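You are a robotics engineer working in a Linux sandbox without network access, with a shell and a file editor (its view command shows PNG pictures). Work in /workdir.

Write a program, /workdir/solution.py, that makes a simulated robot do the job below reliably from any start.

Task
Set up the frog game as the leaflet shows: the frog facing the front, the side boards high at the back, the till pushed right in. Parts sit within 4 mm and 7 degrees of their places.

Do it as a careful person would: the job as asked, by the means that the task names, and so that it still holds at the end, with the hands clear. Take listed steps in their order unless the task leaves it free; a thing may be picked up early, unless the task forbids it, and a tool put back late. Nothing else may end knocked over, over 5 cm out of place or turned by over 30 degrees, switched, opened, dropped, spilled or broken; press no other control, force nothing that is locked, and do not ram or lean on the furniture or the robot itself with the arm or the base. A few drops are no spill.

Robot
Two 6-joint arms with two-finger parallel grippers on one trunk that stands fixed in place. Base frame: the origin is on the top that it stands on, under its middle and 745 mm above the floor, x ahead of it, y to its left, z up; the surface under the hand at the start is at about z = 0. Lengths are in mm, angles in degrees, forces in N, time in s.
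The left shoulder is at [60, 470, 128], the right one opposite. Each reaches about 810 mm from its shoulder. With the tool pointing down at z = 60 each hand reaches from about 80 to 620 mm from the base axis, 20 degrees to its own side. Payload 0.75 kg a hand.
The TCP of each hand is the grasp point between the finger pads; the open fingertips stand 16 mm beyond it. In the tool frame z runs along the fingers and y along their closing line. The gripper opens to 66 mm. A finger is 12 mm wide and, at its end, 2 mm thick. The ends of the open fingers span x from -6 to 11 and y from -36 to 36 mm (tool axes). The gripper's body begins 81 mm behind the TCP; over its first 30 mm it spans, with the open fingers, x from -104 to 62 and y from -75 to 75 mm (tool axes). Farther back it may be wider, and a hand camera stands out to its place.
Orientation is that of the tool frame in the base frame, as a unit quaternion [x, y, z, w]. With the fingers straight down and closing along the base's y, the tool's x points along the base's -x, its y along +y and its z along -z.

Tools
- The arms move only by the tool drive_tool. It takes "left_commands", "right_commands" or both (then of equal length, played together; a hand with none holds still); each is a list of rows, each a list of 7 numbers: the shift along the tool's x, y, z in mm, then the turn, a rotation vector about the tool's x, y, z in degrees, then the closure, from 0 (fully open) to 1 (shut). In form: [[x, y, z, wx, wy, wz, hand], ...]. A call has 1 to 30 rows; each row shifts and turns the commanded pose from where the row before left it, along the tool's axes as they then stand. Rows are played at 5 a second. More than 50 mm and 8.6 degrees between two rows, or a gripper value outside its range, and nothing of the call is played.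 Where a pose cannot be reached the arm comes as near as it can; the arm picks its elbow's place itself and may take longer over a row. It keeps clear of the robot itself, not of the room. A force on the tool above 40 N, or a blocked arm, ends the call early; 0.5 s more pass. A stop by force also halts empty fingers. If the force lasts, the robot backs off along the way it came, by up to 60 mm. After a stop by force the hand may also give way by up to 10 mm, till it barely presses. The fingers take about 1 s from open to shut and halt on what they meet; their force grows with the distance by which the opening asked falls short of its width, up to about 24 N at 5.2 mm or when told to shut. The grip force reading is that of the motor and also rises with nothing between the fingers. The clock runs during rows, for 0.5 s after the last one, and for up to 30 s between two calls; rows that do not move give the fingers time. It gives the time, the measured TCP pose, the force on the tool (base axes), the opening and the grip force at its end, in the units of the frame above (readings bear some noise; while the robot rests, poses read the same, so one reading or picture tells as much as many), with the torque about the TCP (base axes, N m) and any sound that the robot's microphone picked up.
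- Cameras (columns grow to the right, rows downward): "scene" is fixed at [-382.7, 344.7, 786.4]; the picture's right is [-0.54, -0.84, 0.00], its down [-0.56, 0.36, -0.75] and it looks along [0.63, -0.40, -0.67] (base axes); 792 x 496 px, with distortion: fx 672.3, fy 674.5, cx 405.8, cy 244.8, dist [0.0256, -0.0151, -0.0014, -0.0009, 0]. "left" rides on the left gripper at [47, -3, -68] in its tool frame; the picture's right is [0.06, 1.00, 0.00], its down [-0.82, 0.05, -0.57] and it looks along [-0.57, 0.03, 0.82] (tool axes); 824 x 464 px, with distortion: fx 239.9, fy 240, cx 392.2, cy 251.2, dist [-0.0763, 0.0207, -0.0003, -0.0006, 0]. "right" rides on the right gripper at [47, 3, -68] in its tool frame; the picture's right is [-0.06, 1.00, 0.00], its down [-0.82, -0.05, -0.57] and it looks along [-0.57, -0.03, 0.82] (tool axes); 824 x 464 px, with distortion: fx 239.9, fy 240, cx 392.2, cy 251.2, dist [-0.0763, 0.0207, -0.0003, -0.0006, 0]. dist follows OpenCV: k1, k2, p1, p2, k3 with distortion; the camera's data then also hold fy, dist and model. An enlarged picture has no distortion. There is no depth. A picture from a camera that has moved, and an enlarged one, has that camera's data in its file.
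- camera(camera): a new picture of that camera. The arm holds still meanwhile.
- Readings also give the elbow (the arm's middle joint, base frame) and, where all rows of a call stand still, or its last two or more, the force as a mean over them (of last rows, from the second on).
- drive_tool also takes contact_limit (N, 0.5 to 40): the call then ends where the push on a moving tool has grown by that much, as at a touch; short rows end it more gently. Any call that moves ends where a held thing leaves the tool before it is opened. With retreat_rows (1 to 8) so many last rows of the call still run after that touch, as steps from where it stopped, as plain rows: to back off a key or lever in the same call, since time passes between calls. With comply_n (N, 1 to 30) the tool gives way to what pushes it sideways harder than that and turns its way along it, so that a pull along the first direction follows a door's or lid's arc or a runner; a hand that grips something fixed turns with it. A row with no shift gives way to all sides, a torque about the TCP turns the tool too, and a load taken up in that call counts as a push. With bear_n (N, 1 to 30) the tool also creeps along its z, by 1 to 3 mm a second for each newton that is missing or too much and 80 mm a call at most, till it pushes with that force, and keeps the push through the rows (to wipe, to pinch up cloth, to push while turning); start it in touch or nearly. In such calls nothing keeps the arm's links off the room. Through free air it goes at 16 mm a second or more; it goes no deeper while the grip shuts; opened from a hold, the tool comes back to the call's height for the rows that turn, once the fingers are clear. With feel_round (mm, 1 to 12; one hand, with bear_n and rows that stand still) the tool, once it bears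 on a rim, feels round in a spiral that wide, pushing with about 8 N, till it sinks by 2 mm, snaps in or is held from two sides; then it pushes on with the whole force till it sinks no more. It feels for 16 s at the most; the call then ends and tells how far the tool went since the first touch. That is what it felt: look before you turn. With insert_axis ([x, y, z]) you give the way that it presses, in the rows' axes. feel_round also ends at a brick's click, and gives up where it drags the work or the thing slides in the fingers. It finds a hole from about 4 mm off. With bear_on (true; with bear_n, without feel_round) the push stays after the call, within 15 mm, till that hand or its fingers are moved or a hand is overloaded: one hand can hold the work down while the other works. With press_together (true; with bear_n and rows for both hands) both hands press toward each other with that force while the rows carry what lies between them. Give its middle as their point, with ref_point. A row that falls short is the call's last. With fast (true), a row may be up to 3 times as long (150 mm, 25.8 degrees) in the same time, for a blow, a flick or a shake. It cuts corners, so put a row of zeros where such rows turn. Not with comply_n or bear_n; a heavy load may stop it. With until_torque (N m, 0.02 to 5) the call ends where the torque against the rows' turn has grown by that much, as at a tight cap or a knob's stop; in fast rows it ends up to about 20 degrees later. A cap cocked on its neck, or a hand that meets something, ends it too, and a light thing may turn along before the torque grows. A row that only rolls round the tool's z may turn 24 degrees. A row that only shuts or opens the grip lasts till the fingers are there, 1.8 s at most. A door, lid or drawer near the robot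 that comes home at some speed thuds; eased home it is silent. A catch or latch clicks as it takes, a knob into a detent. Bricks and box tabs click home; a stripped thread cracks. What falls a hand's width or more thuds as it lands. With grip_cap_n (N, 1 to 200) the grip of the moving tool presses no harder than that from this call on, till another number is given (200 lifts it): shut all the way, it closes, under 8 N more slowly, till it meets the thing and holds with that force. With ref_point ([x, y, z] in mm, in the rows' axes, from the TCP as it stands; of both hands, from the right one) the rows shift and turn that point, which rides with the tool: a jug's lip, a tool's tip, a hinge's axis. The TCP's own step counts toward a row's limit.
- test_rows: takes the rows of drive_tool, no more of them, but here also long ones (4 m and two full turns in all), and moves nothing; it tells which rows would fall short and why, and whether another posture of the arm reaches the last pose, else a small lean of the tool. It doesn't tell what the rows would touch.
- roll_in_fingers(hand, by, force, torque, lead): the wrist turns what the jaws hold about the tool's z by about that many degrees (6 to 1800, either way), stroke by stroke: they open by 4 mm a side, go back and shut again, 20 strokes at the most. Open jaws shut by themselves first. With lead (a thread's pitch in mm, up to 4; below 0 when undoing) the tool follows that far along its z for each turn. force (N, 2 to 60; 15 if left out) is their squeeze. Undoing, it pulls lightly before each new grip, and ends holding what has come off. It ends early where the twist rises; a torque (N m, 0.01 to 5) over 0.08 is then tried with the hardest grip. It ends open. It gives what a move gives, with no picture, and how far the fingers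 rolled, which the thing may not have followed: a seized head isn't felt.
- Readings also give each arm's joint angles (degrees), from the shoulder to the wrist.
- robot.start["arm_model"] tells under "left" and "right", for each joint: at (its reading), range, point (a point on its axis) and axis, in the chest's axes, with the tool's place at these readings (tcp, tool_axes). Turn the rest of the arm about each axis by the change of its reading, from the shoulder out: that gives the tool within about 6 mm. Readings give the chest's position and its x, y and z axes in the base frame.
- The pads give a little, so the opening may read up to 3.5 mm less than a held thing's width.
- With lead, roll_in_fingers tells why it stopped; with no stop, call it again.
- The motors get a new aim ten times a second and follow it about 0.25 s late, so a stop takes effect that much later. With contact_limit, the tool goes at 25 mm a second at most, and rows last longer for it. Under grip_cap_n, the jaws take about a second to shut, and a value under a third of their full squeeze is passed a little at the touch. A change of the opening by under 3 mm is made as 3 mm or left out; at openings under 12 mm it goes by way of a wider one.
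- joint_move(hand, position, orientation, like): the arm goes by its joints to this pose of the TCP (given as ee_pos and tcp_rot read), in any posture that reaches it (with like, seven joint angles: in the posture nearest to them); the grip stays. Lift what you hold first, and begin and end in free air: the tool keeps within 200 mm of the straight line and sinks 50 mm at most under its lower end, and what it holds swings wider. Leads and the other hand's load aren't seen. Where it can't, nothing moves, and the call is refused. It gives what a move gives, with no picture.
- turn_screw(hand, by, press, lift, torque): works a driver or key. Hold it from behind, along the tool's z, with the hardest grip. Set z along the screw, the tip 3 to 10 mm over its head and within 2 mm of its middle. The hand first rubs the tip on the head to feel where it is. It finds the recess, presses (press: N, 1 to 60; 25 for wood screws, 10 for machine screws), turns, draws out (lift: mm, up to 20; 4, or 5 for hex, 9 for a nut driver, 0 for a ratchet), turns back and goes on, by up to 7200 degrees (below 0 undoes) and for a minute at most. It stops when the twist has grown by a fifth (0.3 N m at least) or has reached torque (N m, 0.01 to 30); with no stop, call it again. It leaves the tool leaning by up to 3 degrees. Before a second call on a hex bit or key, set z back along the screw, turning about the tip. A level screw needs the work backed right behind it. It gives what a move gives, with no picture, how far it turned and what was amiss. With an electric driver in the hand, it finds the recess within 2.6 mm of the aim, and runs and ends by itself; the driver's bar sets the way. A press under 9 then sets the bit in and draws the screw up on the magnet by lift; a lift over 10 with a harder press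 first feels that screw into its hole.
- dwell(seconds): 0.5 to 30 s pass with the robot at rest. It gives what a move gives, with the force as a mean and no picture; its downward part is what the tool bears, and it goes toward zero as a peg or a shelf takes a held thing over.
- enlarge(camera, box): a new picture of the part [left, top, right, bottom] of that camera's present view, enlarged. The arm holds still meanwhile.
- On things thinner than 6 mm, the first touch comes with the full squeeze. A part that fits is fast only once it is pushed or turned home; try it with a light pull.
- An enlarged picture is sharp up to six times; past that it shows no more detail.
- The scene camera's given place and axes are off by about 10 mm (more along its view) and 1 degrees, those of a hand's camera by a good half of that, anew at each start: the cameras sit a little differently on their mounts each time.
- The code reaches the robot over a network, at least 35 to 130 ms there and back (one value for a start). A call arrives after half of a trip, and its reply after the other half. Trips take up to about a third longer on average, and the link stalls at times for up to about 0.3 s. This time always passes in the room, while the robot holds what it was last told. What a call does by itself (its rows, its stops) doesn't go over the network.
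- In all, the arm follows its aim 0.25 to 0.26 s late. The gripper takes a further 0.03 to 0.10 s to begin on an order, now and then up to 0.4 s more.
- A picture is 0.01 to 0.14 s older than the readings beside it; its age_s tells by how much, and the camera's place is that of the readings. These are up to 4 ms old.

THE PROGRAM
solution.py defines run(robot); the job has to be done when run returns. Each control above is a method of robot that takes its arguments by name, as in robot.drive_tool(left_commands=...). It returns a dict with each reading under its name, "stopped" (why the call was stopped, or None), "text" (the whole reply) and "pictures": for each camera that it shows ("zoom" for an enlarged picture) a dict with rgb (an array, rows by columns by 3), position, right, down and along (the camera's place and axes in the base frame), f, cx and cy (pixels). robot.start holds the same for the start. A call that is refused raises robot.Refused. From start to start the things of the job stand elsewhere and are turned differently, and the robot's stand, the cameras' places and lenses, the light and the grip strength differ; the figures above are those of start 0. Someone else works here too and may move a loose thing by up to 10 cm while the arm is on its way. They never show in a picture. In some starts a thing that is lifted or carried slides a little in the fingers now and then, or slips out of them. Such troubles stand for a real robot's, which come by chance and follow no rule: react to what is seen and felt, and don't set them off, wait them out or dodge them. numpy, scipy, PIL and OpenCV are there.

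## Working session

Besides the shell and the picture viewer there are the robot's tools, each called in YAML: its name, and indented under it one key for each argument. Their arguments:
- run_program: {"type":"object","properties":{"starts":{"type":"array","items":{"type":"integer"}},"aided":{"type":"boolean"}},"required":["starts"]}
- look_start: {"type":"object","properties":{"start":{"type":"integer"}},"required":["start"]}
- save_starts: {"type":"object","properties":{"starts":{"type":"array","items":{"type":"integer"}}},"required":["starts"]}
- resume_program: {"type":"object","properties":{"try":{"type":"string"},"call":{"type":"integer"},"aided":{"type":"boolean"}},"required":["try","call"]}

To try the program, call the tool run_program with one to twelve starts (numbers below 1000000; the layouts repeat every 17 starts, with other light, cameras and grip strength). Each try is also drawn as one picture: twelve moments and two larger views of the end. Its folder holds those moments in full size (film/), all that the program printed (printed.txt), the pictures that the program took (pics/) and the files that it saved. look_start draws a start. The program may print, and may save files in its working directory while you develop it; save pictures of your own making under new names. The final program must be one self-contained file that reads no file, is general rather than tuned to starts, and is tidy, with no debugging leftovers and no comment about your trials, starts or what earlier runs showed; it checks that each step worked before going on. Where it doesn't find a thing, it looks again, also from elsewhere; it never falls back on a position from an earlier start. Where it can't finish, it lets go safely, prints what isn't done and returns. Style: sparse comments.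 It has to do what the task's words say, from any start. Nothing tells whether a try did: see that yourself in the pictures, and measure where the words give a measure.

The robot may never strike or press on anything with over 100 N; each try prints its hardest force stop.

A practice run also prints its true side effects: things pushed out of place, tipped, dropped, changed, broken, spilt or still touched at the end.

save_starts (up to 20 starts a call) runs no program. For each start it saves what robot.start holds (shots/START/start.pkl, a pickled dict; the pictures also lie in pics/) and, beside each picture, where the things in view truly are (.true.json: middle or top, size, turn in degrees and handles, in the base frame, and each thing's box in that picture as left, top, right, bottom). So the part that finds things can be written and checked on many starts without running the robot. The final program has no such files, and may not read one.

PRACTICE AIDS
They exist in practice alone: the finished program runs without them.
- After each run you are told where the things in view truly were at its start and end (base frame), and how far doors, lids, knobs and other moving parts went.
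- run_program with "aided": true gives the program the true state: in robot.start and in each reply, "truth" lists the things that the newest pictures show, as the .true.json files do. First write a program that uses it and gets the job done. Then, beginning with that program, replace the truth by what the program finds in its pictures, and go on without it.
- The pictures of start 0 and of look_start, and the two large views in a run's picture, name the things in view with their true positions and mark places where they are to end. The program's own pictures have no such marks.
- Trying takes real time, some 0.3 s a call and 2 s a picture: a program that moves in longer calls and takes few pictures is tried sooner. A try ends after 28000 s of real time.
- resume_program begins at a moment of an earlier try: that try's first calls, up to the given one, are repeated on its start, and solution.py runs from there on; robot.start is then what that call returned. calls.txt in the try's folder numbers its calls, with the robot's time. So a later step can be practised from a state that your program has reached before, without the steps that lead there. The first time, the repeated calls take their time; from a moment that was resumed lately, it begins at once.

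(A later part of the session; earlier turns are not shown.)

```bash
cd /workdir; cat src/d_vision.py src/f_calibrate.py
```

```text
# ---------------------------------------------------------------- fitting models to pictures

class Frame:
    """A pose to be estimated. It is believed to within sigma, along and about its own axes."""

    def __init__(self, T, sigma=None):
        self.T, self.prior = T.copy(), T.copy()
        self.sigma = None if sigma is None else np.repeat(sigma, 6 // len(sigma)).astype(float)


def chained(frames):
    T = np.eye(4)
    for f in frames:
        T = T @ f.T
    return T


def camera_pose(picture):
    return from_axes(picture["position"], [picture[k] for k in ("right", "down", "along")])


class View:
    """A picture, the chain of frames that leads to its camera, and the things in it."""

    def __init__(self, picture, chain):
        self.rgb = cv2.GaussianBlur(picture["rgb"].astype(np.float32), (0, 0), 0.6)
        self.f = np.array([picture["f"], picture.get("fy", picture["f"])])
        self.c = np.array([picture["cx"], picture["cy"]])
        self.dist = np.array(picture.get("dist", np.zeros(5)), float)
        self.size = np.array(self.rgb.shape[1::-1])
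        self.chain, self.things = chain, []

    def add(self, model, chain, fitted=True):
        self.things.append((model, chain, fitted))
        return self

    def pixels(self, uv):
        return cv2.remap(self.rgb, uv.astype(np.float32), None, cv2.INTER_LINEAR, borderMode=cv2.BORDER_REPLICATE)

    def gains(self):
        """Factors that balance the colours: roughly by the fingers (the first thing in view), then by the table."""
        model, chain, _ = self.things[0]

        def grey(solids):
            blend = lambda P: np.random.default_rng(0).dirichlet(np.full(len(P), 0.7), 300) @ P
            uv = self.project(apply(self.relative(chain), np.vstack([blend(s.points) for s in solids])))
            seen = self.pixels(uv[None, self.inside(uv)])[0] + 0.5
            seen = seen[seen.sum(1) > min(20, 0.5 * seen.sum(1).max())]
            return np.median(seen[seen.sum(1) < 2 * np.percentile(seen.sum(1), 30)], 0)

        ends, roots = grey(model.solids[::3]), grey(model.solids[1::3] + model.solids[2::3])
        gains = 30 * roots[1] / roots / max(ends[1], roots[1])
        uv = np.mgrid[0:self.size[0]:5, 0:self.size[1] // 2:5].reshape(2, -1).T
        x, y, _ = self.at_height(uv, 0).T
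        r, b, light = tints(gains * self.pixels(uv[None])[0])
        likely = (x > -60) & (x < 600) & (np.abs(y) < 620) & (light > 4)
        seen, table = np.c_[r, b][likely], np.array(TABLE_TINT)
        for width in (0.09, 0.08, 0.07, 0.06, 0.05, 0.04, 0.03, 0.03):
            weight = np.exp(-0.5 * (norm(seen - table) / width) ** 2)
            table = (weight @ seen + 5 * table) / (weight.sum() + 5)
        if weight.sum() > 0.04 * len(light) and norm(table - TABLE_TINT) < 0.22:
            dim = TABLE_LIGHT - weight @ light[likely] / weight.sum()
            gains *= np.exp(1.08 * np.insert(TABLE_TINT - table, 1, 0) + dim)
        return gains

    def relative(self, chain):
        return inv(chained(self.chain)) @ chained(chain)

    def project(self, P):
        xy = P[:, :2] / np.maximum(P[:, 2:], 1.0)
        x, y = xy.T
        k1, k2, p1, p2, k3 = self.dist
        r2 = x * x + y * y
        q = np.minimum(r2, 6.0)
        xy = xy * (1 + q * (k1 + q * (k2 + q * k3)))[:, None]
        xy += np.c_[2 * p1 * x * y + p2 * (q + 2 * x * x), p1 * (q + 2 * y * y) + 2 * p2 * x * y]
        return xy * self.f + self.c

    def rays(self, uv):
        uv = np.asarray(uv, float).reshape(-1, 2)
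        P = np.c_[(uv - self.c) / self.f, np.ones(len(uv))]
        for _ in range(8 if self.dist.any() else 0):
            P[:, :2] += (uv - self.project(P)) / self.f
        return P

    def at_height(self, uv, z):
        """Where the rays through these pixels pass the height z."""
        C = chained(self.chain)
        d = self.rays(uv) @ C[:3, :3].T
        return C[:3, 3] + d * ((z - C[2, 3]) / np.minimum(d[:, 2], -0.05))[:, None]

    def silhouettes(self, model, T):
        """The outline in the picture and the colour of each solid, the lowest first."""
        camera, out = inv(chained(self.chain)), []
        for solid in sorted(model.solids, key=lambda s: (s.points @ T[2, :3]).max()):
            P = apply(camera @ T, solid.points)
            if P[:, 2].max() > 10:
                uv = np.clip(self.project(P), -2000, 3000).astype(np.float32)
                out.append((cv2.convexHull(uv)[:, 0], solid.colour))
        return out

    def clear(self):
        """1 where a thing on the table or on the cabinet's top would show, 0 where known things are."""
        mask = np.ones(self.rgb.shape[:2], np.float32)
        for model, chain, _ in sorted(self.things, key=lambda t: t[0] is not CABINET):
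            for outline, colour in self.silhouettes(model, chained(chain)):
                paint(mask, outline, int(colour == GREEN))
        return cv2.erode(mask, np.ones((3, 3)))

    def inside(self, uv, margin=3):
        return ((uv > margin) & (uv < self.size - 1 - margin)).all(1)

    def cast(self, rays):
        """Depth, colour and index of the nearest modelled thing along each ray."""
        depth = np.full(len(rays), np.inf)
        colour, index = np.full(len(rays), -1), np.full(len(rays), -1)
        for k, (model, chain, _) in enumerate(self.things):
            T = inv(self.relative(chain))
            t, c = model.cast(T[:3, 3], rays @ T[:3, :3].T)
            near = t < depth
            depth[near], colour[near], index[near] = t[near], c[near], k
        return depth, colour, index

    def outline(self, model, chain, most=400):
        """The model's visible edge points: place, outward normal in the picture, colour, crease."""
        T = self.relative(chain)
        E = model.edges
        sight = inv(T)[:3, 3] - E[:, :3]
        a, b = (E[:, 6:9] * sight).sum(1) > 0, (E[:, 9:12] * sight).sum(1) > 0
        crease = a & b & (E[:, 12] > 0)
        P = apply(T, E[:, :3])
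        uv = self.project(P)
        k = np.flatnonzero(((a != b) | crease) & (P[:, 2] > 15) & self.inside(uv))
        cell = 2.0
        while True:
            k = k[np.unique((uv[k] // cell) @ [1, 4096], return_index=True)[1]]
            if len(k) <= 1.5 * most:
                break
            cell *= 1.5
        E, P, uv, crease, colour = E[k], P[k], uv[k], crease[k], model.colours[k]
        along = self.project(P + 0.1 * E[:, 3:6] @ T[:3, :3].T) - uv
        normal = unit(along[:, ::-1] * [1, -1])
        out = self.project(P + 0.1 * (E[:, 6:9] + E[:, 9:12]) @ T[:3, :3].T) - uv
        normal *= np.where((out * normal).sum(1) < 0, -1, 1)[:, None]
        keep = norm(along) > 0.03 * self.f[0] / P[:, 2]
        keep &= self.cast(P / P[:, 2:])[0] > P[:, 2] - 0.5
        depth, beyond, _ = self.cast(self.rays(uv + 1.5 * normal))
        rim = model.rims[k]
        keep &= crease | rim | ((depth > P[:, 2] - 0.5) & (beyond != colour))
        return E[keep, :3], normal[keep], colour[keep], crease[keep]

    def match(self, model, chain, reach, most=400):
        """Looks along each edge point's normal for the edge in the picture."""
        P, normal, colour, crease = self.outline(model, chain, most)
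        if len(P) == 0:
            return P, normal, np.zeros((0, 2)), np.zeros(0)
        uv = self.project(apply(self.relative(chain), P))
        offsets = np.arange(-np.ceil(reach) - 4, np.ceil(reach) + 5)
        at = uv[:, None] + offsets[:, None] * normal[:, None]
        strip = sum(self.pixels(at + s * normal[:, None, ::-1] * [1, -1]) for s in (-1, 0, 1)) / 3
        inner, outer = strip[:, 1:-5], strip[:, 5:-1]
        slope = norm(strip[:, 4:-2] - strip[:, 2:-4])
        contrast = slope / (np.maximum(norm(inner), norm(outer)) + 20)
        own, other = likeness(inner, colour), likeness(outer, colour)
        agrees = np.where(crease[:, None], np.minimum(own, other), own * (1 - 0.8 * other))
        offsets = offsets[3:-3]
        quality = np.minimum(contrast / 0.1, 1) * agrees
        peak = (slope[:, 1:-1] >= slope[:, :-2]) & (slope[:, 1:-1] > slope[:, 2:])
        score = quality[:, 1:-1] * peak * np.exp(-0.7 * (offsets[1:-1] / reach) ** 2)
        i, j = np.arange(len(P)), score.argmax(1) + 1
        lo, mid, hi = slope[i, j - 1], slope[i, j], slope[i, j + 1]
        found = offsets[j] + np.clip(0.5 * (hi - lo) / np.maximum(2 * mid - lo - hi, 1e-6), -0.5, 0.5)
        weight = quality[i, j] * (score[i, j - 1] > 0.08)
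        return P, normal, uv + found[:, None] * normal, weight


def fit(views, reaches=(12, 6, 3, 2), most=400):
    """Moves all free frames till the models' edges lie on those in the pictures.

    Returns, by model, the share of its visible edge points that were met, and their number.
    """
    frames = []
    for v in views:
        for f in v.chain + [f for _, chain, fitted in v.things if fitted for f in chain]:
            if f.sigma is not None and f not in frames:
                frames.append(f)
    slot = {f: slice(6 * k, 6 * k + 6) for k, f in enumerate(frames)}
    for reach in reaches:
        matches = [(v, model, chain, *v.match(model, chain, reach, most))
                   for v in views for model, chain, fitted in v.things if fitted]
        for width in (0.6 * reach, 0.4 * reach, 0.25 * reach, 0.25 * reach):
            H, g = np.zeros((6 * len(frames),) * 2), np.zeros(6 * len(frames))
            met = {}
            for v, model, chain, P, normal, target, weight in matches:
                Q = apply(v.relative(chain), P)
                uv = v.project(Q)
                miss = ((target - uv) * normal).sum(1)
                met.setdefault(model, []).extend((np.abs(miss) < 1.2) & (weight > 0.15))
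                grad = np.stack([((v.project(Q + d) - uv) * normal).sum(1) for d in np.eye(3) * 0.01], 1) * 100
                J = np.zeros((len(P), len(g)))
                for sign, links in ((1, chain), (-1, v.chain)):
                    for k, f in enumerate(links):
                        if f in slot:
                            T = inv(v.relative(links[:k + 1]))
                            d = grad @ T[:3, :3].T
                            J[:, slot[f]] += sign * np.c_[d, np.radians(np.cross(apply(T, Q), d))]
                w = weight / (1 + (miss / (width + 0.3)) ** 2) ** 2 / (1 + 0.5 * width) ** 2
                H += J.T @ (J * w[:, None])
                g += J.T @ (miss * w)
            for f in frames:
                H[slot[f], slot[f]] += np.diag(f.sigma ** -2)
                g[slot[f]] += to_vec(inv(f.T) @ f.prior) / f.sigma ** 2
            step = np.linalg.solve(H, g) if frames else g
            for f in frames:
                f.T = f.T @ to_pose(step[slot[f]])
    return {model: (np.mean(m) if m else 0.0, len(m)) for model, m in met.items()}


def paint(canvas, outline, value):
    cv2.fillConvexPoly(canvas, np.round(outline * 16).astype(np.int32), value, shift=4)


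class Finder:
    """Looks in one picture for the poses at which a model's silhouette covers its colours."""

    def __init__(self, view, model):
        self.view, self.model, self.main = view, model, model.solid_colours[0]
        clear = view.clear()
        maps = {c: likeness(view.rgb, c).astype(np.float32) * clear for c in set(model.solid_colours)}
        size = view.f[0] / (chained(view.chain)[2, 3] - 30) * norm(np.ptp(model.bounds, axis=0))
        heat = cv2.GaussianBlur(maps[self.main], (0, 0), size / 8) - 1.2 * cv2.blur(maps[self.main], (int(1.3 * size),) * 2)
        peaks = np.argwhere((heat == cv2.dilate(heat, np.ones((int(size / 3) + 1,) * 2))) & (heat > 0.03))
        self.peaks = [p[::-1] for p in sorted(peaks, key=lambda p: -heat[tuple(p)])]
        self.shrink = min(1.0, 60 / size)
        shrunk = lambda m: cv2.resize(m, None, fx=self.shrink, fy=self.shrink, interpolation=cv2.INTER_AREA)
        self.maps, self.clear = {c: shrunk(m) for c, m in maps.items()}, shrunk(clear)
        self.play = int(size * self.shrink / 4) + 2

    def slide(self, T, play):
        """The best cover (1 at most) within so many pixels of the pose T, and the pose that has it."""
        view, middle = self.view, apply(T, self.model.middle)
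        pieces = [((outline + 0.5) * self.shrink - 0.5, c) for outline, c in view.silhouettes(self.model, T)]
        corners = np.vstack([outline for outline, _ in pieces] or [[(0, 0), (999, 999)]])
        corner, span = np.floor(corners.min(0)) - 4, np.ceil(np.ptp(corners, axis=0)).astype(int) + 9
        if span.max() > 400:
            return 0, T
        masks = {c: np.zeros(span[::-1], np.float32) for c in self.maps}
        for outline, c in pieces:
            paint(masks[c], outline - corner, 1)
        whole = np.max(list(masks.values()), 0)
        ring = cv2.dilate(whole, np.ones((7, 7))) - whole
        crop = lambda m: cv2.warpAffine(m, np.c_[np.eye(2), play - corner], tuple(span + 2 * play))
        overlap = lambda m, mask: cv2.matchTemplate(crop(m), mask, cv2.TM_CCORR)
        score = sum(overlap(m, 2 * masks[c] - ring) for c, m in self.maps.items()) - overlap(self.clear, whole)
        best = np.array(np.unravel_index(score.argmax(), score.shape))[::-1] - play
        centre = view.project(apply(inv(chained(view.chain)), [middle]))
        a, b = view.at_height(np.r_[centre, centre + best / self.shrink], middle[2])
        return score.max() / whole.sum(), shift(*(b - a)) @ T

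    def guesses(self, rests, yaws, allowed=lambda T: True, seeds=6):
        """Covers and poses round the most likely spots, the best first."""
        found = []
        for peak in self.peaks:
            poses = []
            for rest in rests:
                x, y, z = apply(rest, self.model.middle)
                place = self.view.at_height(peak, z)[0]
                poses += filter(allowed, [flat(*place[:2], yaw) @ shift(-x, -y) @ rest for yaw in yaws])
            tries = sorted([self.slide(T, self.play) for T in poses], key=lambda t: -t[0])
            found += [self.slide(T, self.play) for _, T in tries[:8 + len(tries) // 20]]
            seeds -= bool(poses)
            if not seeds:
                break
        return sorted(found, key=lambda t: -t[0])


def find_leaflet(view):
    """The leaflet's pose, from the white margin along its foot and its near side; None if it isn't seen."""
    clear = view.clear()
    paper = (2 * likeness(view.rgb, STEEL) - 1) * clear
    face = lambda y, s: np.stack(np.broadcast_arrays(0.39 * s, y, 0.92 * s), 1)
    along, up = np.linspace(-400, -10, 40), np.linspace(10, 150, 20)
    inner = np.vstack([face(along, 5), face(-5, up)])
    outer = np.vstack([face(along, 0) - (8, 0, 0), face(10, up)])
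    places = np.mgrid[250:620:5, -420:-60:6, 0:1].reshape(3, -1).T
    camera, best = inv(chained(view.chain)), (12, None)
    for yaw in range(-21, 22, 3):
        def seen(P):
            uv = view.project(apply(camera, (places[:, None] + apply(flat(0, 0, yaw), P)).reshape(-1, 3)))
            return cv2.remap(paper, uv.astype(np.float32).reshape(len(places), -1, 2), None, cv2.INTER_LINEAR)

        score = np.minimum(seen(inner), -seen(outer)).sum(1)
        if score.max() > best[0]:
            best = score.max(), flat(*places[score.argmax(), :2], yaw)
    log("leaflet", best[0])
    return best[1]


# ---------------------------------------------------------------- calibration

ON_TABLE, ANYHOW = (30, 30, 0.4, 0.15, 0.15, 20), (30, 30, 15, 20, 20, 20)


def best_fit(views, frame, starts, reaches, most=150, loyalty=0.0):
    """Fits from each start of one frame and keeps the best, or the first. Returns the share of edge points met."""
    frames = {f for v in views for f in v.chain + [f for _, chain, _ in v.things for f in chain]}
    before, results = {f: f.T for f in frames}, []
    for T in starts:
        for f in frames:
            f.T = before[f]
        frame.T = frame.prior = T
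        met = fit(views, reaches, most).values()
        share = sum(share * n for share, n in met) / (sum(n for _, n in met) + 10)
        results.append((share + (0 if results else loyalty), share, {f: f.T for f in frames}))
    _, share, poses = max(results, key=lambda r: r[0])
    for f in frames:
        f.T = poses[f]
    frame.prior = frame.T
    return share


def measure(views, model, T, sigma, reaches=(12, 8, 4, 3, 2), most=200):
    """Fits one model from the pose T. Returns the share of its edge points met, and its pose."""
    frame = Frame(shift(*apply(T, model.middle)), sigma)
    chain = [frame, Frame(inv(frame.T) @ T)]
    met = best_fit([view.add(model, chain) for view in views], frame, [frame.T], reaches, most)
    for view in views:
        view.things.pop()
    return met, chained(chain)


def spot(views, model, rests, yaws, allowed, sigma):
    """The pose at which the pictures show the model, or None."""
    finders, tried, found = [Finder(view, model) for view in views], [], []
    for cover, T in sorted([g for f in finders for g in f.guesses(rests, yaws, allowed)], key=lambda g: -g[0]):
        apart = lambda other: norm(apply(T, model.points) - apply(other, model.points)).mean()
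        if cover > 0.08 and len(tried) < 10 * len(views) and all(apart(other) > 6 for other in tried):
            tried.append(T)
            met, T = measure(views, model, T, sigma, (20, 12, 8, 4, 3, 2) if sigma is ANYHOW else (12, 8, 4, 3, 2))
            found.append((np.mean([f.slide(T, 1)[0] for f in finders]) + 2 * met, T))
    found.sort(key=lambda f: -f[0])
    log("  spot", [(round(float(s), 2), T[:3, 3].round(), round(yaw_of(T)), round(tilt_of(T))) for s, T in found[:4]])
    if found and found[0][0] > 1.55:
        best, T = found[0]
        rivals = [score for score, other in found if norm(apply(T, model.middle) - apply(other, model.middle)) < 20
                  and model.mismatch(inv(T) @ other) > 7]
        return T if best > max(rivals, default=0) + 0.15 else None


def calibrate_mount(arm):
    """Finds where the camera really sits, from the fingers in its pictures."""
    views = []
    for yaw, enough in ((0, 0.75), (60, 0.65), (-60, 0.5)):
        arm.go(arm.berth @ turn(z=yaw))
        for opening in (10, 30, OPEN):
            arm.grip(opening)
            view = arm.look()
            view.chain, view.things = [arm.mount], [(finger_model(arm.width), [], True)]
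            views.append(view)
            starts = [shift(*d) @ arm.mount.T for d in np.r_[[(0, 0, 0)], 8 * np.eye(3), -8 * np.eye(3)]]
            share = best_fit(views, arm.mount, starts, (30, 20, 12, 8, 5, 3, 2))
        log("mount", arm.hand, share, arm.mount.T[:3, 3])
        if share > enough:
            return
    raise Trouble(f"the {arm.hand} camera does not show its fingers")


def find_cabinet(arm):
    for target in ((210, 0), (280, 40 * arm.side), (180, 120 * arm.side), (330, 150 * arm.side)):
        arm.go(arm.gaze(np.r_[target, TOP], 300, 120, 10))
        view = arm.look()
        guesses = [T for _, T in Finder(view, CABINET).guesses([np.eye(4)], range(0, 360, 15), seeds=1)[:6]]
        cabinet = Frame(np.eye(4), (30, 4))
        view.add(CABINET, [cabinet])
        if guesses and best_fit([view], cabinet, guesses + [T @ turn(z=180) for T in guesses], (25, 15, 10, 6, 3, 2)) > 0.55:
            return cabinet.T
    raise Trouble("the cabinet was not found")


def calibrate(arms):
    """Finds the joints' offsets from many views of the cabinet. Returns the cabinet's pose."""
    cabinet, views = None, []
    for arm in arms:
        arm.anchor()
        calibrate_mount(arm)
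    for arm in arms:
        if cabinet is None:
            T = find_cabinet(arm)
            cabinet = Frame(flat(*T[:2, 3], yaw_of(T)), (1e3, 1e3, 0.3, 0.05, 0.05, 1e3))
        own = []
        for distance, yaw, lean, opening in ((280, 120, 10, 66), (190, 70, 10, 20), (200, 0, -10, 66),
                                            (260, -30, -35, 10), (200, -80, 0, 66), (190, 150, -10, 40)):
            goal = arm.gaze(apply(cabinet.T, (0, 0, TOP)), distance, yaw, lean)
            if arm.solve(goal) is None:
                continue
            arm.opening = opening
            arm.go(goal)
            arm.grip(opening)
            view = arm.look()
            slack = Frame(np.eye(4), (30, 4))
            tool = arm.chain() + [slack]
            view.chain = [Frame(arm.T), slack, Frame(arm.mount.T)]
            view.things = [(view.things[0][0], view.chain[:2], False), (CABINET, [Frame(cabinet.T)], True)]
            starts = [shift(*d) for d in ((0, 0, 0), (20, 0, 0), (-20, 0, 0), (0, 20, 0), (0, -20, 0))]
            share = best_fit([view], slack, starts, (25, 15, 10, 6, 3, 2))
            if share > 0.55:
                slack.prior, slack.sigma = np.eye(4), np.repeat((0.3, 0.08), 3)
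                view.chain = tool + [arm.mount]
                view.things = [(view.things[0][0], tool, True), (CABINET, [cabinet], True)]
                own.append(view)
                fit(views + own, (3, 2), 200)
                for a in arms:
                    a.adopt_calibration()
        if len(own) < 3:
            raise Trouble(f"the {arm.hand} camera could not be calibrated")
        views += own
        arm.go(arm.berth)
    fit(views, (3, 2, 2))
    for arm in arms:
        arm.adopt_calibration()
        log(arm.hand, arm.offsets)
    log("slack", np.array([to_vec(v.chain[-2].T) for v in views]).std(0))
    return cabinet.T
```

```bash
cd /workdir; cat src/e_arm.py src/g_parts.py
```

```text
# ---------------------------------------------------------------- the arms

JOINTS = [0, 1, 3, 4, 5, 6]
OPEN, WRIST = 66.0, (0, 0, -200)


class Trouble(Exception):
    """A step has not worked."""


class Arm:
    """One arm. Its poses are the true ones: the read joint angles plus calibrated offsets."""

    def __init__(self, robot, hand):
        start, model = robot.start, robot.start["arm_model"][hand]
        self.robot, self.hand, self.side = robot, hand, 1 if hand == "left" else -1
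        chest = from_axes(start["chest position"], start["chest axes"])
        self.links, last = [], np.eye(4)
        for j in JOINTS:
            axis = Rotation.align_vectors([model["axis"][j]], [[0, 0, 1]])[0].as_matrix()
            joint = chest @ pose(model["point"][j], axis)
            self.links.append(inv(last) @ joint @ flat(0, 0, -model["at"][j]))
            last = joint
        self.links = np.array(self.links + [inv(last) @ chest @ from_axes(model["tcp"], model["tool_axes"])])
        self.shoulder, self.outward = apply(chest, model["point"][1]), turn(x=180 * (self.links[4, 2, 3] < 0))
        self.home, self.limits = np.array(model["at"])[JOINTS], np.array(model["range"])[JOINTS]
        self.misreadings = [Frame(np.eye(4), [1e-3] * 5 + [2.5]) for _ in JOINTS]
        self.offsets, self.bias, self.lead = np.zeros(6), np.zeros(6), np.zeros(6)
        self.opening, self.berth = OPEN, down(230, 340 * self.side, 240)
        self.held, self.grasp, self.hold = None, None, None
        self.trail, self.gains = [], []
        self.read(start)
        self.aim, self.command = self.q, self.T
        self.mount = Frame(inv(self.T) @ camera_pose(start["pictures"][hand]), (5, 0.6))

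    def frames(self, q):
        turns = np.tile(np.eye(4), (7, 1, 1))
        c, s = np.cos(np.radians(q)), np.sin(np.radians(q))
        turns[:6, 0, 0], turns[:6, 0, 1], turns[:6, 1, 0], turns[:6, 1, 1] = c, -s, s, c
        F = self.links @ turns
        for k in range(1, 7):
            F[k] = F[k - 1] @ F[k]
        return F

    def fk(self, q):
        return self.frames(q)[-1]

    def ik(self, T):
        """Sets joint after joint: three bring the wrist to its place and three turn the tool."""
        q, wrist = self.home.copy(), apply(T, WRIST) - self.shoulder
        for joint in (0, 2, 1, 3, 4, 5) * 2:
            F = self.frames(q)
            have, want = apply(F[6], WRIST) - self.shoulder, wrist
            if joint == 2:
                upper, fore = norm(F[2, :3, 3] - self.shoulder), norm(F[2, :3, 3] - self.shoulder - have)
                bend = lambda v: np.arccos(np.clip((v @ v - upper ** 2 - fore ** 2) / (2 * upper * fore), -1, 1))
                q[2] += np.degrees(bend(want) - bend(have))
                continue
            if joint == 3:
                have, want = F[4, :3, 2], np.cross(F[4, :3, 3] - F[3, :3, 3], T[:3, 2])
            elif joint > 3:
                have, want = (G[:3, 2 if joint == 4 else 0] for G in (F[6], T))
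            (a, b, _), (c, d, _) = have @ F[joint, :3, :3], want @ F[joint, :3, :3]
            q[joint] = wrap(q[joint] + np.degrees(np.arctan2(a * d - b * c, a * c + b * d)))
        return q

    def stretch(self, T):
        return norm(apply(T, WRIST) - self.shoulder)

    def spans(self, T):
        """Whether the arm is neither stretched nor cramped with the tool at T."""
        return self.stretch(T) < 598 and norm((apply(T, [WRIST, (0, 0, 0)]) - self.shoulder)[:, :2]).min() > 120

    def solve(self, T):
        """The joint angles for a pose, or None where the arm doesn't reach it with ease."""
        if self.spans(T):
            q = self.ik(T)
            if q[4] > 15 and (np.abs(q - self.offsets - self.limits.mean(1)) < np.ptp(self.limits, axis=1) / 2 - 4).all():
                return q

    def strain(self, poses):
        """A cost that grows as any of the poses comes near the arm's limits; inf beyond them."""
        angles = [self.solve(T) for T in poses]
        if any(q is None for q in angles):
            return np.inf
        roll = max(abs(q[5]) for q in angles)
        return 0.01 * roll + max(roll - 160, 0) + 0.7 * max(max(map(self.stretch, poses)) - 572, 0)

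    def bearing(self, p):
        d = p[:2] - self.shoulder[:2]
        return np.degrees(np.arctan2(d[1], d[0]))

    def gaze(self, target, distance, yaw, lean=0.0):
        """The pose that has the target in the clear part of the picture. At yaw 0 it looks out along the arm."""
        bearing = self.bearing(target)
        T = down(0, 0, 0, bearing + self.side * yaw, lean)
        T = shift(*(target - apply(T, np.array([47, 0, -68]) + distance * np.array([-0.24, 0, 0.97])))) @ T
        for _ in range(12):
            if self.spans(T):
                break
            T = shift(*apply(flat(0, 0, bearing), (-15, 0, 0))) @ T
        return T

    def read(self, reply):
        value = lambda name: reply[f"{self.hand}_{name}"]
        tool = pose(value("ee_pos"), Rotation.from_quat(value("tcp_rot")).as_matrix())
        self.q = self.ik(tool) + self.offsets
        self.T, self.width = self.fk(self.q), value("width")
        self.force = np.array(value("contact_force"))  # DEV

    def adopt_calibration(self):
        change = np.array([to_vec(f.T)[5] for f in self.misreadings]) - self.offsets
        self.offsets, self.aim, self.q = self.offsets + change, self.aim + change, self.q + change
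        self.T = self.fk(self.q)

    def chain(self):
        """The frames that lead to the tool, with each joint's offset free."""
        frames = []
        for link, angle, misreading in zip(self.links, self.q - self.offsets, self.misreadings):
            frames += [Frame(link @ flat(0, 0, angle)), misreading]
        return frames + [Frame(self.links[-1])]

    def order(self, q):
        """The pose to command for these joint angles, allowing for the joints' sag and friction."""
        F = self.frames(q)
        load = np.array([0.7, 0.95, 0.45]) @ np.cross(F[1, :3, 2], F[[2, 4, 6], :3, 3] - F[1, :3, 3])[:, 2]
        sag = np.array([0, -0.00142 * load, 0.4, 0, 0, 0])
        friction = np.array([0.13, 0.2 + 0.0007 * abs(load), 0.38, 0.11, 0.16, 0.19])
        return self.fk(q - self.offsets - sag + self.bias + self.lead * friction)

    def anchor(self):
        """Rows are steps from the commanded pose, so that pose has to be set outright first."""
        self.aim, self.lead, self.bias = self.q, np.zeros(6), np.zeros(6)
        self.command = self.order(self.aim)
        try:
            self.read(self.robot.joint_move(hand=self.hand, position=self.command[:3, 3].tolist(),
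                                            orientation=Rotation.from_matrix(self.command[:3, :3]).as_quat().tolist()))
        except self.robot.Refused:
            self.command = self.fk(self.q - self.offsets)

    def play(self, path):
        """Runs through joint angles, a row each."""
        rows = []
        for q in path:
            self.lead, self.aim = np.clip(self.lead + 10 * (q - self.aim), -1, 1), q
            step = inv(self.command) @ self.order(q)
            size = to_vec(step)
            for left in range(int(max(norm(size[:3]) / 45, norm(size[3:]) / 8)) + 1, 0, -1):
                row = to_vec(step) / left
                step, self.command = inv(to_pose(row)) @ step, self.command @ to_pose(row)
                rows.append(row.tolist() + [float(1 - self.opening / OPEN)])
        for k in range(0, len(rows), 30):
            reply = self.robot.drive_tool(**{self.hand + "_commands": rows[k:k + 30]})
            self.read(reply)
            if reply["stopped"] or "out of reach" in reply["text"]:
                self.anchor()
                raise Trouble(f"the {self.hand} arm was stopped: {reply['stopped'] or 'out of reach'}")
        if self.held and not self.holds():
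            raise Trouble(f"the {self.held.name} has slipped out of the fingers")

    def admits(self, path):
        """Whether the robot, which keeps clear of itself, would let the arm run through these joint angles."""
        poses = [self.command] + [self.order(q) for q in path[(len(path) - 1) % (len(path) // 30 + 1)::len(path) // 30 + 1]]
        rows = [to_vec(inv(a) @ b).tolist() + [float(1 - self.opening / OPEN)] for a, b in zip(poses, poses[1:])]
        return "every row is in reach" in self.robot.test_rows(**{self.hand + "_commands": rows})["text"]

    def holds(self):
        return max(self.grasp.width - 6, 0.8) < self.width < self.grasp.width + 3

    def reach(self, goal):
        q = self.solve(goal)
        if q is None:
            raise Trouble(f"the {self.hand} arm does not reach")
        return q

    def line(self, goal, step, start=None):
        """Joint angles along a straight line of the TCP, starting and ending gently."""
        a, b = self.aim if start is None else start, self.reach(goal)
        p, d = self.fk(a)[:3, 3], goal[:3, 3] - self.fk(a)[:3, 3]
        n = int(1.5 * max(norm(d), 5 * np.abs(b - a).max()) / step) + 1
        shares = 0.5 - 0.5 * np.cos(np.pi * np.arange(1, n + 1) / n)
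        return [self.ik(pose(p + s * d, self.fk(a + s * (b - a))[:3, :3])) for s in shares] + [b]

    def sweep(self, a, b, step):
        """Joint angles straight from a to b, starting and ending gently."""
        n = int(1.5 * max(norm(self.fk(a)[:3, 3] - self.fk(b)[:3, 3]), 5 * np.abs(b - a).max()) / step) + 1
        return [a + s * (b - a) for s in 0.5 - 0.5 * np.cos(np.pi * np.arange(1, n + 1) / n)]

    def go(self, goal, step=35):
        self.play(self.line(goal, step))

    def approach(self, goal, points=((0, 0, 0),), tolerance=1.7):
        """Comes down to the goal, again and again, learning the joints' sag, till points of the tool are in place."""
        # Every joint moves on the way down, so friction always holds it back by the same amount.
        high = self.reach(shift(z=20) @ goal) + [0.6, 0, 0, 0.6, 0, 0.6]
        for attempt in range(4):
            if attempt:
                self.bias = self.bias + 0.7 * (self.aim - self.q)
            self.play(self.line(self.fk(high), 20) + self.line(goal, 6, high))
            miss = apply(self.T, points) - apply(goal, points)
            log("  approach", miss.ravel())
            if norm(miss[:, :2]).max() < tolerance and np.abs(miss[:, 2]).max() < 2:
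                break

    def grip(self, opening):
        self.opening = opening
        self.play([self.aim] * 7)

    def rise(self, height):
        """Draws the tool back upwards, as far as it reaches."""
        for share in (1, 0.7, 0.4):
            goal = above(self.fk(self.aim), share * height)
            if self.solve(goal) is not None:
                return self.go(goal, 15)

    def hand_points(self, opening):
        return np.vstack([HAND] + [(FINGER + (0, opening / 2, 0)) * (1, s, 1) for s in (-1, 1)])

    def body(self):
        """Points on the hand, and on what it holds, in the tool's frame."""
        points = self.hand_points(max(self.width, self.opening))
        return np.vstack([points, apply(self.hold, self.held.model.skin)]) if self.held else points

    def points(self, q, body):
        """The body's points and the forearm's, in the base frame."""
        F = self.frames(q)
        return np.vstack([apply(F[6], body), apply(F[3] @ self.outward, SLEEVE)])

    def things(self, q=None):
        """The hand, the forearm and the load as models with their poses."""
        F = self.frames(self.q if q is None else q)
        things = [(BODY, F[6]), (finger_model(round(self.width)), F[6]), (FOREARM, F[3] @ self.outward)]
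        return things + ([(self.held.model, F[6] @ self.hold)] if self.held else [])

    def look(self):
        self.read(self.robot.dwell(seconds=0.5))
        picture = self.robot.camera(camera=self.hand)["pictures"][self.hand]
        view = View(picture, [Frame(self.T, (0.7, 0.15)), Frame(self.mount.T)])
        view.add(finger_model(self.width), view.chain[:1], fitted=False)
        if len(self.gains) < 10:
            self.gains.append(view.gains())
        view.rgb *= np.median(self.gains, 0)
        return view


# ---------------------------------------------------------------- the parts, their grasps and their ways in

LEANS, ALL_ROUND = range(-40, 41, 10), range(-170, 181, 10)
ALONG, ACROSS = (90, -90), (0, 180)


class Grasp:
    """A tool pose in a part's frame, the width that the jaws meet there, and how little it is liked."""

    def __init__(self, T, width, opening, cost):
        self.T, self.width, self.opening, self.cost = T, width, opening, cost

    def squared(self, hold):
        """A part's pose in the tool's frame, once the pads have centred it and set it straight."""
        return to_pose(to_vec(hold @ self.T) * [1, 0, 1, 0, 1, 0]) @ inv(self.T)


def grasps(model, site, depth, yaws, width, opening, cost=0.0, leans=LEANS):
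    """Grasps down the site's z axis, with the pads on the site and the fingertips depth beyond it."""
    found, fingers = [], finger_model(width + 4)
    for yaw, lean in product(yaws, leans):
        T = site @ down(0, 0, 0, yaw, lean) @ shift(-3, 0, depth - 16 - 0.07 * min(abs(lean), 40))
        P = apply(inv(T), model.skin)
        if BODY.distance(P) > 6 and fingers.distance(P) > 0:
            found.append(Grasp(T, width, opening, cost + 0.3 * abs(lean)))
    return found


class Part:
    """seat: its place on the cabinet. way: the poses by which it gets there, from the seat.

    feeling: poses to pass before the way's last but one. keys: its points that have to meet the cabinet.
    rest: how it stands before the job. passing: the grasps for moving it elsewhere first.
    views: pictures of it, where it lies askew.
    """

    def __init__(self, name, model, hand, seat, way, keys, grasps, rest=np.eye(4), twofold=True):
        self.name, self.model, self.hand, self.way, self.rest = name, model, hand, way, rest
        self.grasps = self.passing = grasps
        self.seats = [seat, seat @ turn(z=180)][:1 + twofold]
        self.seat, self.keys, self.play = seat, np.array(keys, float), 3.2
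        self.yaws, self.tumbles = range(0, 180 if twofold else 360, 15), model.tumbles()
        self.T, self.views, self.feeling = None, [], []
        self.lost, self.racked, self.seated = True, False, False

    def note(self, T, views=()):
        self.T, self.views, self.lost = T, list(views), False


def board(name, model, hand, seat, slot, grasps, passing):
    """One end goes in first and is brought up to the end of its slot; then the other end feels for its own."""
    end = model.bounds[1, 0]
    tilted = lambda x, z, up=15, aside=0: shift(end + x, 0, z) @ turn(0, *np.degrees([up, aside]) / end / 2) @ shift(-end)
    way = [tilted(-3.7, 38), tilted(-3.7, 23), tilted(2, 23), shift(3, 0, 21), shift(z=-2)]
    part = Part(name, model, hand, seat, way, [(-end, 0, 0), (end, 0, 0)], grasps, shift(0, slot, 9), model is BACK)
    part.feeling = [tilted(2.5, 22, 8), tilted(2.7, 22, 7, 4), tilted(2.9, 22, 6, -4)]
    part.passing, part.play, part.racked = passing, 6.5, True
    part.tumbles = [model.grounded(turn(x=lean)) for lean in range(-90, 91, 18)]
    return part


def side_board(side, x, slot):
    faces = grasps(SIDE, shift(8, 0, 49), 14, ACROSS, 6, 26)
    faces += grasps(SIDE, shift(-36, 0, 40), 13, [180], 6, 26, leans=(30, 35, 40))
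    passing = grasps(SIDE, shift(64, 0, 61), 14, [0], 6, 26, leans=(15, 20))
    for (along, width), face in product(((-22, 56), (-50, 50)), (90, -90)):
        edges = shift(along, 0, width / 2) @ turn(y=-6.4) @ turn(x=face)
        passing += grasps(SIDE, edges, 4, ACROSS, width, 66, 20 - 0.5 * along, (-20, 0, 20))
    return board(f"{side} side board", SIDE, side, flat(x, 0, 90, TOP), slot, faces, passing)


def bridge(side, x):
    choice = grasps(BRIDGE, shift(z=37), 19, ACROSS, 18, 40)
    choice += grasps(BRIDGE, shift(z=19), 6, ALONG, 45, 62, 20, range(-110, 111, 10))
    for leg in (-21, 21):
        choice += grasps(BRIDGE, shift(leg, 0, 16), 8, ACROSS, 18, 36, 25, ALL_ROUND)
    return Part(f"{side} bridge", BRIDGE, "right", shift(x, -60, TOP), lowered(17, 4.5, -2), ends(29), choice)


def till():
    """Its right back corner goes in first and is brought up to the bay's wall; then the left one fits."""
    cornered = lambda x, y, yaw, z=4.5: flat(50 + x, y, yaw, z) @ shift(-50, -84)
    way = [cornered(-4, -7, 6), cornered(-4, 10, 6), cornered(2.3, 10, 6), cornered(1.7, 24, 0), cornered(0, 53, 0, 2)]
    right, left = (grasps(TILL, shift(20 * s, -4, 30), 12, ACROSS, 8, 28)
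                   + grasps(TILL, shift(48 * s, 18, 27), 12, ALONG, 4, 24, 10) for s in (1, -1))
    part = Part("till", TILL, "right", shift(0, -110, 9), way, [(-50, 84, 0), (50, 84, 0)], right, twofold=False)
    part.passing = right + left
    return part


def ends(x):
    return [(-x, 0, 0), (x, 0, 0)]


def lowered(*heights):
    return [shift(z=z) for z in heights]


def game_parts():
    """The parts in the leaflet's order."""
    frog = Part("frog", FROG, "right", shift(0, 35, TOP), lowered(17, 4.5, -2), ends(20),
                grasps(FROG, shift(z=7), 4, ALONG, 54, 66, 0, ALL_ROUND)
                + grasps(FROG, shift(z=7), 4, ACROSS, 56, 66, 25, ALL_ROUND), twofold=False)
    wheel = Part("paddle wheel", WHEEL, "right", shift(0, -60, TOP + 24), lowered(27, 15, 6, -2), ends(21),
                 grasps(WHEEL, shift(), 9, ALONG, 58, 66, 0, range(-70, 71, 10))
                 + grasps(WHEEL, shift(), 12, ACROSS, 29, 48, 15, range(-70, 71, 10)), shift(z=14.5))
    tops = [g for x, z in ((0, 101), (30, 98), (-30, 98), (55, 94), (-55, 94))
            for g in grasps(BACK, shift(x, 0, z), 14, ACROSS, 6, 26, 0.25 * abs(x))]
    back = board("back board", BACK, "left", shift(0, 100.2, TOP), -42, tops, [])
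    return [frog, wheel, bridge("left", -85), bridge("right", 85), back,
            side_board("right", 131.1, 0), side_board("left", -131.1, 42), till()]
```

```bash
cd /workdir; cat src/h_table.py
```

```text
# ---------------------------------------------------------------- what is where, and getting about

def room(things, P):
    return min(model.distance(apply(inv(T), P), 60) for model, T in things)


def crowding(things, P, wanted=15):
    """A cost that grows as the points come near things."""
    gaps = np.array([room([thing], P) for thing in things])
    return (2 * np.maximum(wanted - gaps, 0) + 30 * np.maximum(2 - gaps, 0)).sum()


def cheapest(options, *extras):
    """Of (cost, choice) pairs the choice that costs least once the extra costs are added, or None."""
    least, best = np.inf, None
    for cost, choice in sorted(options, key=lambda o: o[0]):
        for extra in extras:
            cost += extra(choice) if cost < least else 0
        if cost < least:
            least, best = cost, choice
    return best


def level(T):
    return flat(*T[:2, 3], yaw_of(T))


class Table:
    """Keeps track of the things on the table, and moves the arms among them."""

    def __init__(self, robot):
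        self.right, self.left = self.arms = Arm(robot, "right"), Arm(robot, "left")
        self.cabinet = self.leaflet = self.rack = None
        self.parts, self.astray, self.random = game_parts(), False, np.random.default_rng(0)
        self.boards, self.till = self.parts[4:7], self.parts[7]

    def other(self, arm):
        return self.left if arm is self.right else self.right

    def lying(self, but=None):
        return [p for p in self.parts if not p.lost and p not in (but, self.left.held, self.right.held)]

    def things(self, but=None):
        """Models and poses of all that stands on the table."""
        fixed = [(CABINET, self.cabinet), (MAST, np.eye(4)), (LEAFLET, self.leaflet), (RACK, self.rack)]
        return [t for t in fixed if t[1] is not None] + [(p.model, p.T) for p in self.lying(but)]

    def obstacles(self, but=None):
        return self.things(but) + [(ARM_FOOT, shift(*a.shoulder[:2])) for a in self.arms]

    def move_cabinet(self, T):
        for part in self.parts:
            if part.seated:
                part.T = T @ inv(self.cabinet) @ part.T
        self.cabinet = T

    def ways(self, arm, goal, margins=(25, 25, 18, 14, 10, 10)):
        """Yields short free ways to these joint angles, by scattered stops. Each round adds stops."""
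        body, things = arm.body(), self.obstacles() + self.other(arm).things() + [(TABLE, np.eye(4))]
        clearance = lambda q: room(things, arm.points(q, body))
        place = lambda q: np.r_[arm.fk(q)[:3, 3], 2 * q]
        ends = [(place(q), clearance(q)) for q in (arm.aim, goal)]
        free = lambda q: clearance(q) > min([margin] + [c - 2 + 0.3 * max(norm(place(q) - p) - 50, 0) for p, c in ends])
        random, stops, edges = self.random, [arm.aim, goal], {}
        new = [shift(z=z) @ arm.fk(q) for q in stops for z in (40, 80, 130, 190)]
        for margin in margins if ends[1][1] > 2 else ():
            for q in random.dirichlet((0.7, 0.7, 0.3), 50) @ [arm.aim, goal, arm.reach(arm.berth)]:
                new.append(shift(*random.uniform((-90, -90, 0), (90, 90, 170))) @ arm.fk(q))
            for q in [arm.aim, goal] * 15:
                new.append(shift(*random.uniform((-70, -70, 0), (70, 70, 120))) @ arm.fk(q) @ turn(*random.normal(0, 12, 3)))
            stops, new = stops + [q for q in [*map(arm.solve, new), *arm.trail] if q is not None and free(q)], []
            P = np.array([place(q) for q in stops])
            cost = (norm(P - P[:, None]) + 40) * (1 + bool(arm.held) * (P[:, 2] + P[:, 2:3]) / 400)
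            for (i, j), ok in edges.items():
                cost[i, j] *= 1 if ok else np.inf
            for _ in range(250):
                before, way = dijkstra(cost, indices=1, return_predecessors=True)[1], [0]
                while before[way[-1]] >= 0:
                    way.append(before[way[-1]])
                if way[-1] != 1:
                    break
                for i, j in set(zip(way, way[1:])) - set(edges):
                    between = np.linspace(stops[i], stops[j], int(norm(P[i] - P[j]) / 25) + 3)[1:-1]
                    edges[i, j] = edges[j, i] = all(map(free, random.permutation(between)))
                    if not edges[i, j]:
                        cost[i, j] = cost[j, i] = np.inf
                        break
                else:
                    log("  route", arm.hand, margin, [arm.fk(stops[k])[:3, 3].round() for k in way[1:]])
                    arm.trail = arm.trail[-4:] + [stops[k] for k in way[:-1]]
                    for i, j in zip(way, way[1:]):
                        edges[i, j] = edges[j, i] = False
                    yield [q for i, j in zip(way, way[1:]) for q in arm.sweep(stops[i], stops[j], 35)]
                    break

    def route(self, arm, goal):
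        return next(filter(arm.admits, self.ways(arm, goal)), None)

    def travel(self, arm, goal):
        path = self.route(arm, arm.reach(goal)) or next(self.ways(arm, arm.reach(goal)), None)
        if not path:
            raise Trouble(f"the {arm.hand} arm has no free way")
        arm.play(path)

    def park(self, arm):
        if norm(arm.T[:3, 3] - arm.berth[:3, 3]) > 30:
            self.travel(arm, arm.berth)

    def watch(self, arm, model, T, axis, things, target):
        """Brings the camera to where it sees the model at T well, as nearly along the axis as may be."""
        P = apply(T, model.skin[::len(model.skin) // 150 + 1])
        arm.opening, options = 40, []
        body = arm.body()
        for distance in 0.4 * np.ptp(model.bounds[:, 0]) + np.array([175, 235]):
            for yaw in range(-160, 161, 20):
                for lean in (-50, -35, -15, 25, 50):
                    goal = arm.gaze(target, distance, yaw, lean)
                    q = arm.solve(goal)
                    clearance = -1 if q is None else room(things, arm.points(q, body))
                    if clearance < 22:
                        continue
                    camera = goal @ arm.mount.T
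                    eye, (x, y, z) = camera[:3, 3], apply(inv(camera), P).T
                    seen = (np.abs(x) < 1.3 * z) & (y > -0.9 * z) & (y < -0.12 * z)
                    for other, at in things:
                        if other not in (model, ARM_FOOT):
                            seen &= other.cast(apply(inv(at), eye), (P - eye) @ at[:3, :3])[0] > 0.98
                    worth = 100 * seen.mean() * (0.4 + abs(unit(target - eye) @ axis)) * 220 / norm(target - eye)
                    options.append((0.6 * max(45 - clearance, 0) + 0.05 * abs(yaw) - worth, yaw, lean, goal))
        for cost, yaw, lean, goal in sorted(options, key=lambda o: o[0])[:4]:
            log("  watch", arm.hand, cost, yaw, lean)
            path = self.route(arm, arm.solve(goal))
            if path:
                return arm.play(path)
        raise Trouble(f"the {arm.hand} camera cannot get a view")

    # ------------------------------------------------------------ looking

    def look(self, arm, things):
        """A picture in which these things hide what lies behind them."""
        view = arm.look()
        for model, T in things + self.other(arm).things():
            if model is not RACK:
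                view.add(model, [Frame(T)], fitted=False)
        return view

    def views_of(self, target, things):
        """Pictures of a place from two sides, by a free hand."""
        arm = min(self.arms, key=lambda a: 1e3 * bool(a.held) - a.side * target[1])
        self.park(self.other(arm))
        arm.opening, views = 40, []
        for yaw in wrap(self.random.uniform(-60, 60) + np.array([-50, 50, 130, -130])):
            q = arm.solve(arm.gaze(np.r_[target, 40], 290, yaw, -8))
            path = q is not None and len(views) < 2 and self.route(arm, q)
            if path:
                arm.play(path)
                views.append(self.look(arm, things))
        return views

    def supported(self, model):
        """A test of whether the model can lie at a pose, on the table or on the cabinet."""
        def test(T):
            x, y, _ = middle = apply(T, model.middle)
            over = (np.abs(apply(inv(self.cabinet), middle)[:2]) < (142, 112)).all()
            free = room(self.obstacles()[-2:] + [(MAST, np.eye(4))], np.array([(x, y, 10)])) > 0
            return free and -50 < x < 600 and abs(y) < 600 and over == (apply(T, model.points)[:, 2].min() > TOP / 2)
        return test

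    def survey(self, wanted):
        """Looks over the table on the right for the leaflet and for parts that stand upright."""
        arm = self.right
        arm.opening = 40
        for target, yaw in (((330, -280), 140), ((310, -340), 30), ((170, -290), 40), ((390, -240), 60)):
            missing = [p for p in wanted if p.lost]
            if not missing and self.leaflet is not None:
                return
            self.travel(arm, arm.gaze(np.r_[target, 0], 300, yaw, 10))
            view = self.look(arm, self.things())
            if self.leaflet is None:
                self.leaflet = find_leaflet(view)
                if self.leaflet is not None:
                    view.add(LEAFLET, [Frame(self.leaflet)], fitted=False)
            for part in missing:
                log(" ", part.name)
                T = spot([view], part.model, [part.rest], part.yaws, self.supported(part.model), ON_TABLE)
                if T is not None:
                    part.note(T)
                    view.add(part.model, [Frame(T)], fitted=False)
            show(view, "survey")

    def find_rack(self):
        """Finds the boards that still stand in their rack."""
        arm, boards = self.left, [p for p in self.boards if p.racked]
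        model = Model([Solid(apply(p.rest, p.model.points), p.model.solid_colours[0]) for p in boards[::-1]])
        arm.opening = 40
        self.park(self.right)
        for target, yaw in (((290, 240), -50), ((290, 260), 130), ((400, 280), -40), ((180, 250), -20), ((300, 380), 90)):
            self.travel(arm, arm.gaze(np.r_[target, 40], 320, yaw, 0))
            view = self.look(arm, [t for t in self.things() if not any(t[1] is p.T for p in boards)])
            T = spot([view], model, [np.eye(4)], range(0, 360, 10), self.supported(model), ON_TABLE)
            if T is not None:
                show(view, "rack", model, T)
                self.rack = T
                for part in boards:
                    part.note(T @ part.rest)
                return

    def find(self, part):
        """Looks for a part, however it lies: first where it was last, then all over the table."""
        if part.racked:
            self.find_rack()
        places = [(300, -280), (230, 0), (300, 280), (430, 0), (120, -250), (120, 250), (300, -470), (300, 470)]
        if part.T is not None:
            last = apply(part.T, part.model.middle)[:2]
            places = [last, last] + sorted(places, key=lambda p: norm(p - last))
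        rests = [shift(z=z) @ T for z in (0, TOP + 3) for T in part.tumbles]
        for place in places if part.lost else ():
            views = self.views_of(place, self.things())
            T = spot(views, part.model, rests, part.yaws, self.supported(part.model), ANYHOW)
            for view in views:
                show(view, "find", part.model, T)
            if T is not None:
                alike = [T @ turn(x=a) for a in range(0, 360, 90 if part.model is WHEEL else 360)]
                return part.note(min(alike, key=tilt_of), views)
        if part.lost:
            raise Trouble(f"the {part.name} was not found")

    def find_cabinet_again(self):
        for _ in range(3):
            views = self.views_of(self.cabinet[:2, 3], [(MAST, np.eye(4))])
            T = spot(views, CABINET, [np.eye(4)], yaw_of(self.cabinet) + np.arange(-60, 61, 10), lambda T: True, ON_TABLE)
            if T is not None:
                self.astray = False
                return self.move_cabinet(level(T))
        self.astray = False

    def refit(self, arm, part):
        """Measures a lying part anew from where the arm stands."""
        view = self.look(arm, self.things(but=part))
        for earlier in part.views:
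            earlier.chain[0].sigma = np.repeat((2, 0.4), 3)
        met, T = measure(part.views + [view], part.model, part.T, ANYHOW if part.views else ON_TABLE, (14, 8, 4, 3, 2), 300)
        if part.views:
            met = min(met, measure([view], part.model, T, ON_TABLE, (2,))[0] + 0.1)
        log("refit", part.name, met, to_vec(inv(part.T) @ T))
        show(view, "refit", part.model, T)
        if met < 0.45:
            part.lost = True
            raise Trouble(f"the {part.name} is not where it was")
        part.note(arm.T @ inv(view.chain[0].T) @ T, part.views and part.views[-3:] + [view])

    def sight(self, arms, part=None, loose=1):
        """Measures the cabinet, and a part on it or in the first arm's hand, as that arm's readings have them."""
        arm, views = arms[0], [a.look() for a in arms]
        tool, cabinet = views[0].chain[0], Frame(level(self.cabinet), (2 * loose, 2 * loose, 0.3, 0.05, 0.05, 0.7 * loose))
        if arm.held not in self.boards:
            views[1].chain[0].sigma *= 3
        for view, a in zip(views, arms):
            for p in self.lying(but=part):
                view.add(p.model, [cabinet, Frame(inv(self.cabinet) @ p.T)] if p.seated else [Frame(p.T)], False)
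            view.add(MAST, [], False)
            if a is not arm:
                view.add(finger_model(arm.width), [tool]).add(BODY, [tool], False)
        if arm.held:
            pads = shift(3, 0, 8)
            thin = arm.grasp.width < 10
            slip = Frame(np.eye(4), (4, 0.1, 4, 0.1, 6, 0.1) if thin else (4, 0.3, 4, 0.7, 6, 0.7))
            chain = [tool, Frame(pads), slip, Frame(inv(pads) @ (arm.grasp.squared(arm.hold) if thin else arm.hold))]
        elif part:
            slip = Frame(np.eye(4), (3, 3))
            chain = [cabinet, Frame(inv(self.cabinet) @ part.T), slip]
        for view in views:
            view.add(CABINET, [cabinet])
            if part:
                view.add(part.model, chain)
        reaches = (16, 10, 6, 3, 2, 2)
        if arm.held:
            sigma, slip.sigma = slip.sigma, np.minimum(slip.sigma, 0.3)
        met = fit(views, reaches, 300)
        if met[CABINET][0] < 0.6:
            starts = [level(self.cabinet) @ flat(x, y, yaw) for x, y, yaw in [(0, 0, 0), *(12, 12, 5) * np.r_[np.eye(3), -np.eye(3)]]]
            best_fit(views, cabinet, starts, reaches, loyalty=0.12)
            met = fit(views, reaches[2:], 300)
        if arm.held:
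            slip.sigma = sigma
            met = fit(views, reaches[3:], 300)
            slips = [(0, 0, 0), *(8, 8, 14) * np.r_[np.eye(3), -np.eye(3)]][:7 if met[part.model][0] < 0.55 else 1]
            steady = {f: f.T for v in views for f in v.chain + chain + [cabinet]}
            best_fit(views, slip, [shift(x, 0, z) @ turn(y=a) for x, z, a in slips], reaches)
            slipped = fit(views, reaches[3:], 300)
            if slipped[part.model][0] > met[part.model][0] + 0.06:
                met = slipped
            else:
                for f, T in steady.items():
                    f.T = T
        seen = arm.T @ inv(tool.T)
        log("sight", [(round(float(s), 2), n) for s, n in met.values()], "cab", to_vec(inv(self.cabinet) @ seen @ cabinet.T)[[0, 1, 2, 5]],
            "slip", to_vec(slip.T) if part else "")
        for view in views:
            show(view, "sight")
        if met[CABINET][0] < 0.45 and met[CABINET][1] > 40:
            self.astray = True
            raise Trouble("the cabinet is not where it was")
        self.move_cabinet(seen @ cabinet.T)
        if part:
            if met[part.model][0] < 0.4:
                part.lost = not arm.held
                raise Trouble(f"the {part.name} is not where it should be")
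            part.T = seen @ chained(chain)
            if arm.held:
                arm.hold = inv(arm.T) @ part.T
```

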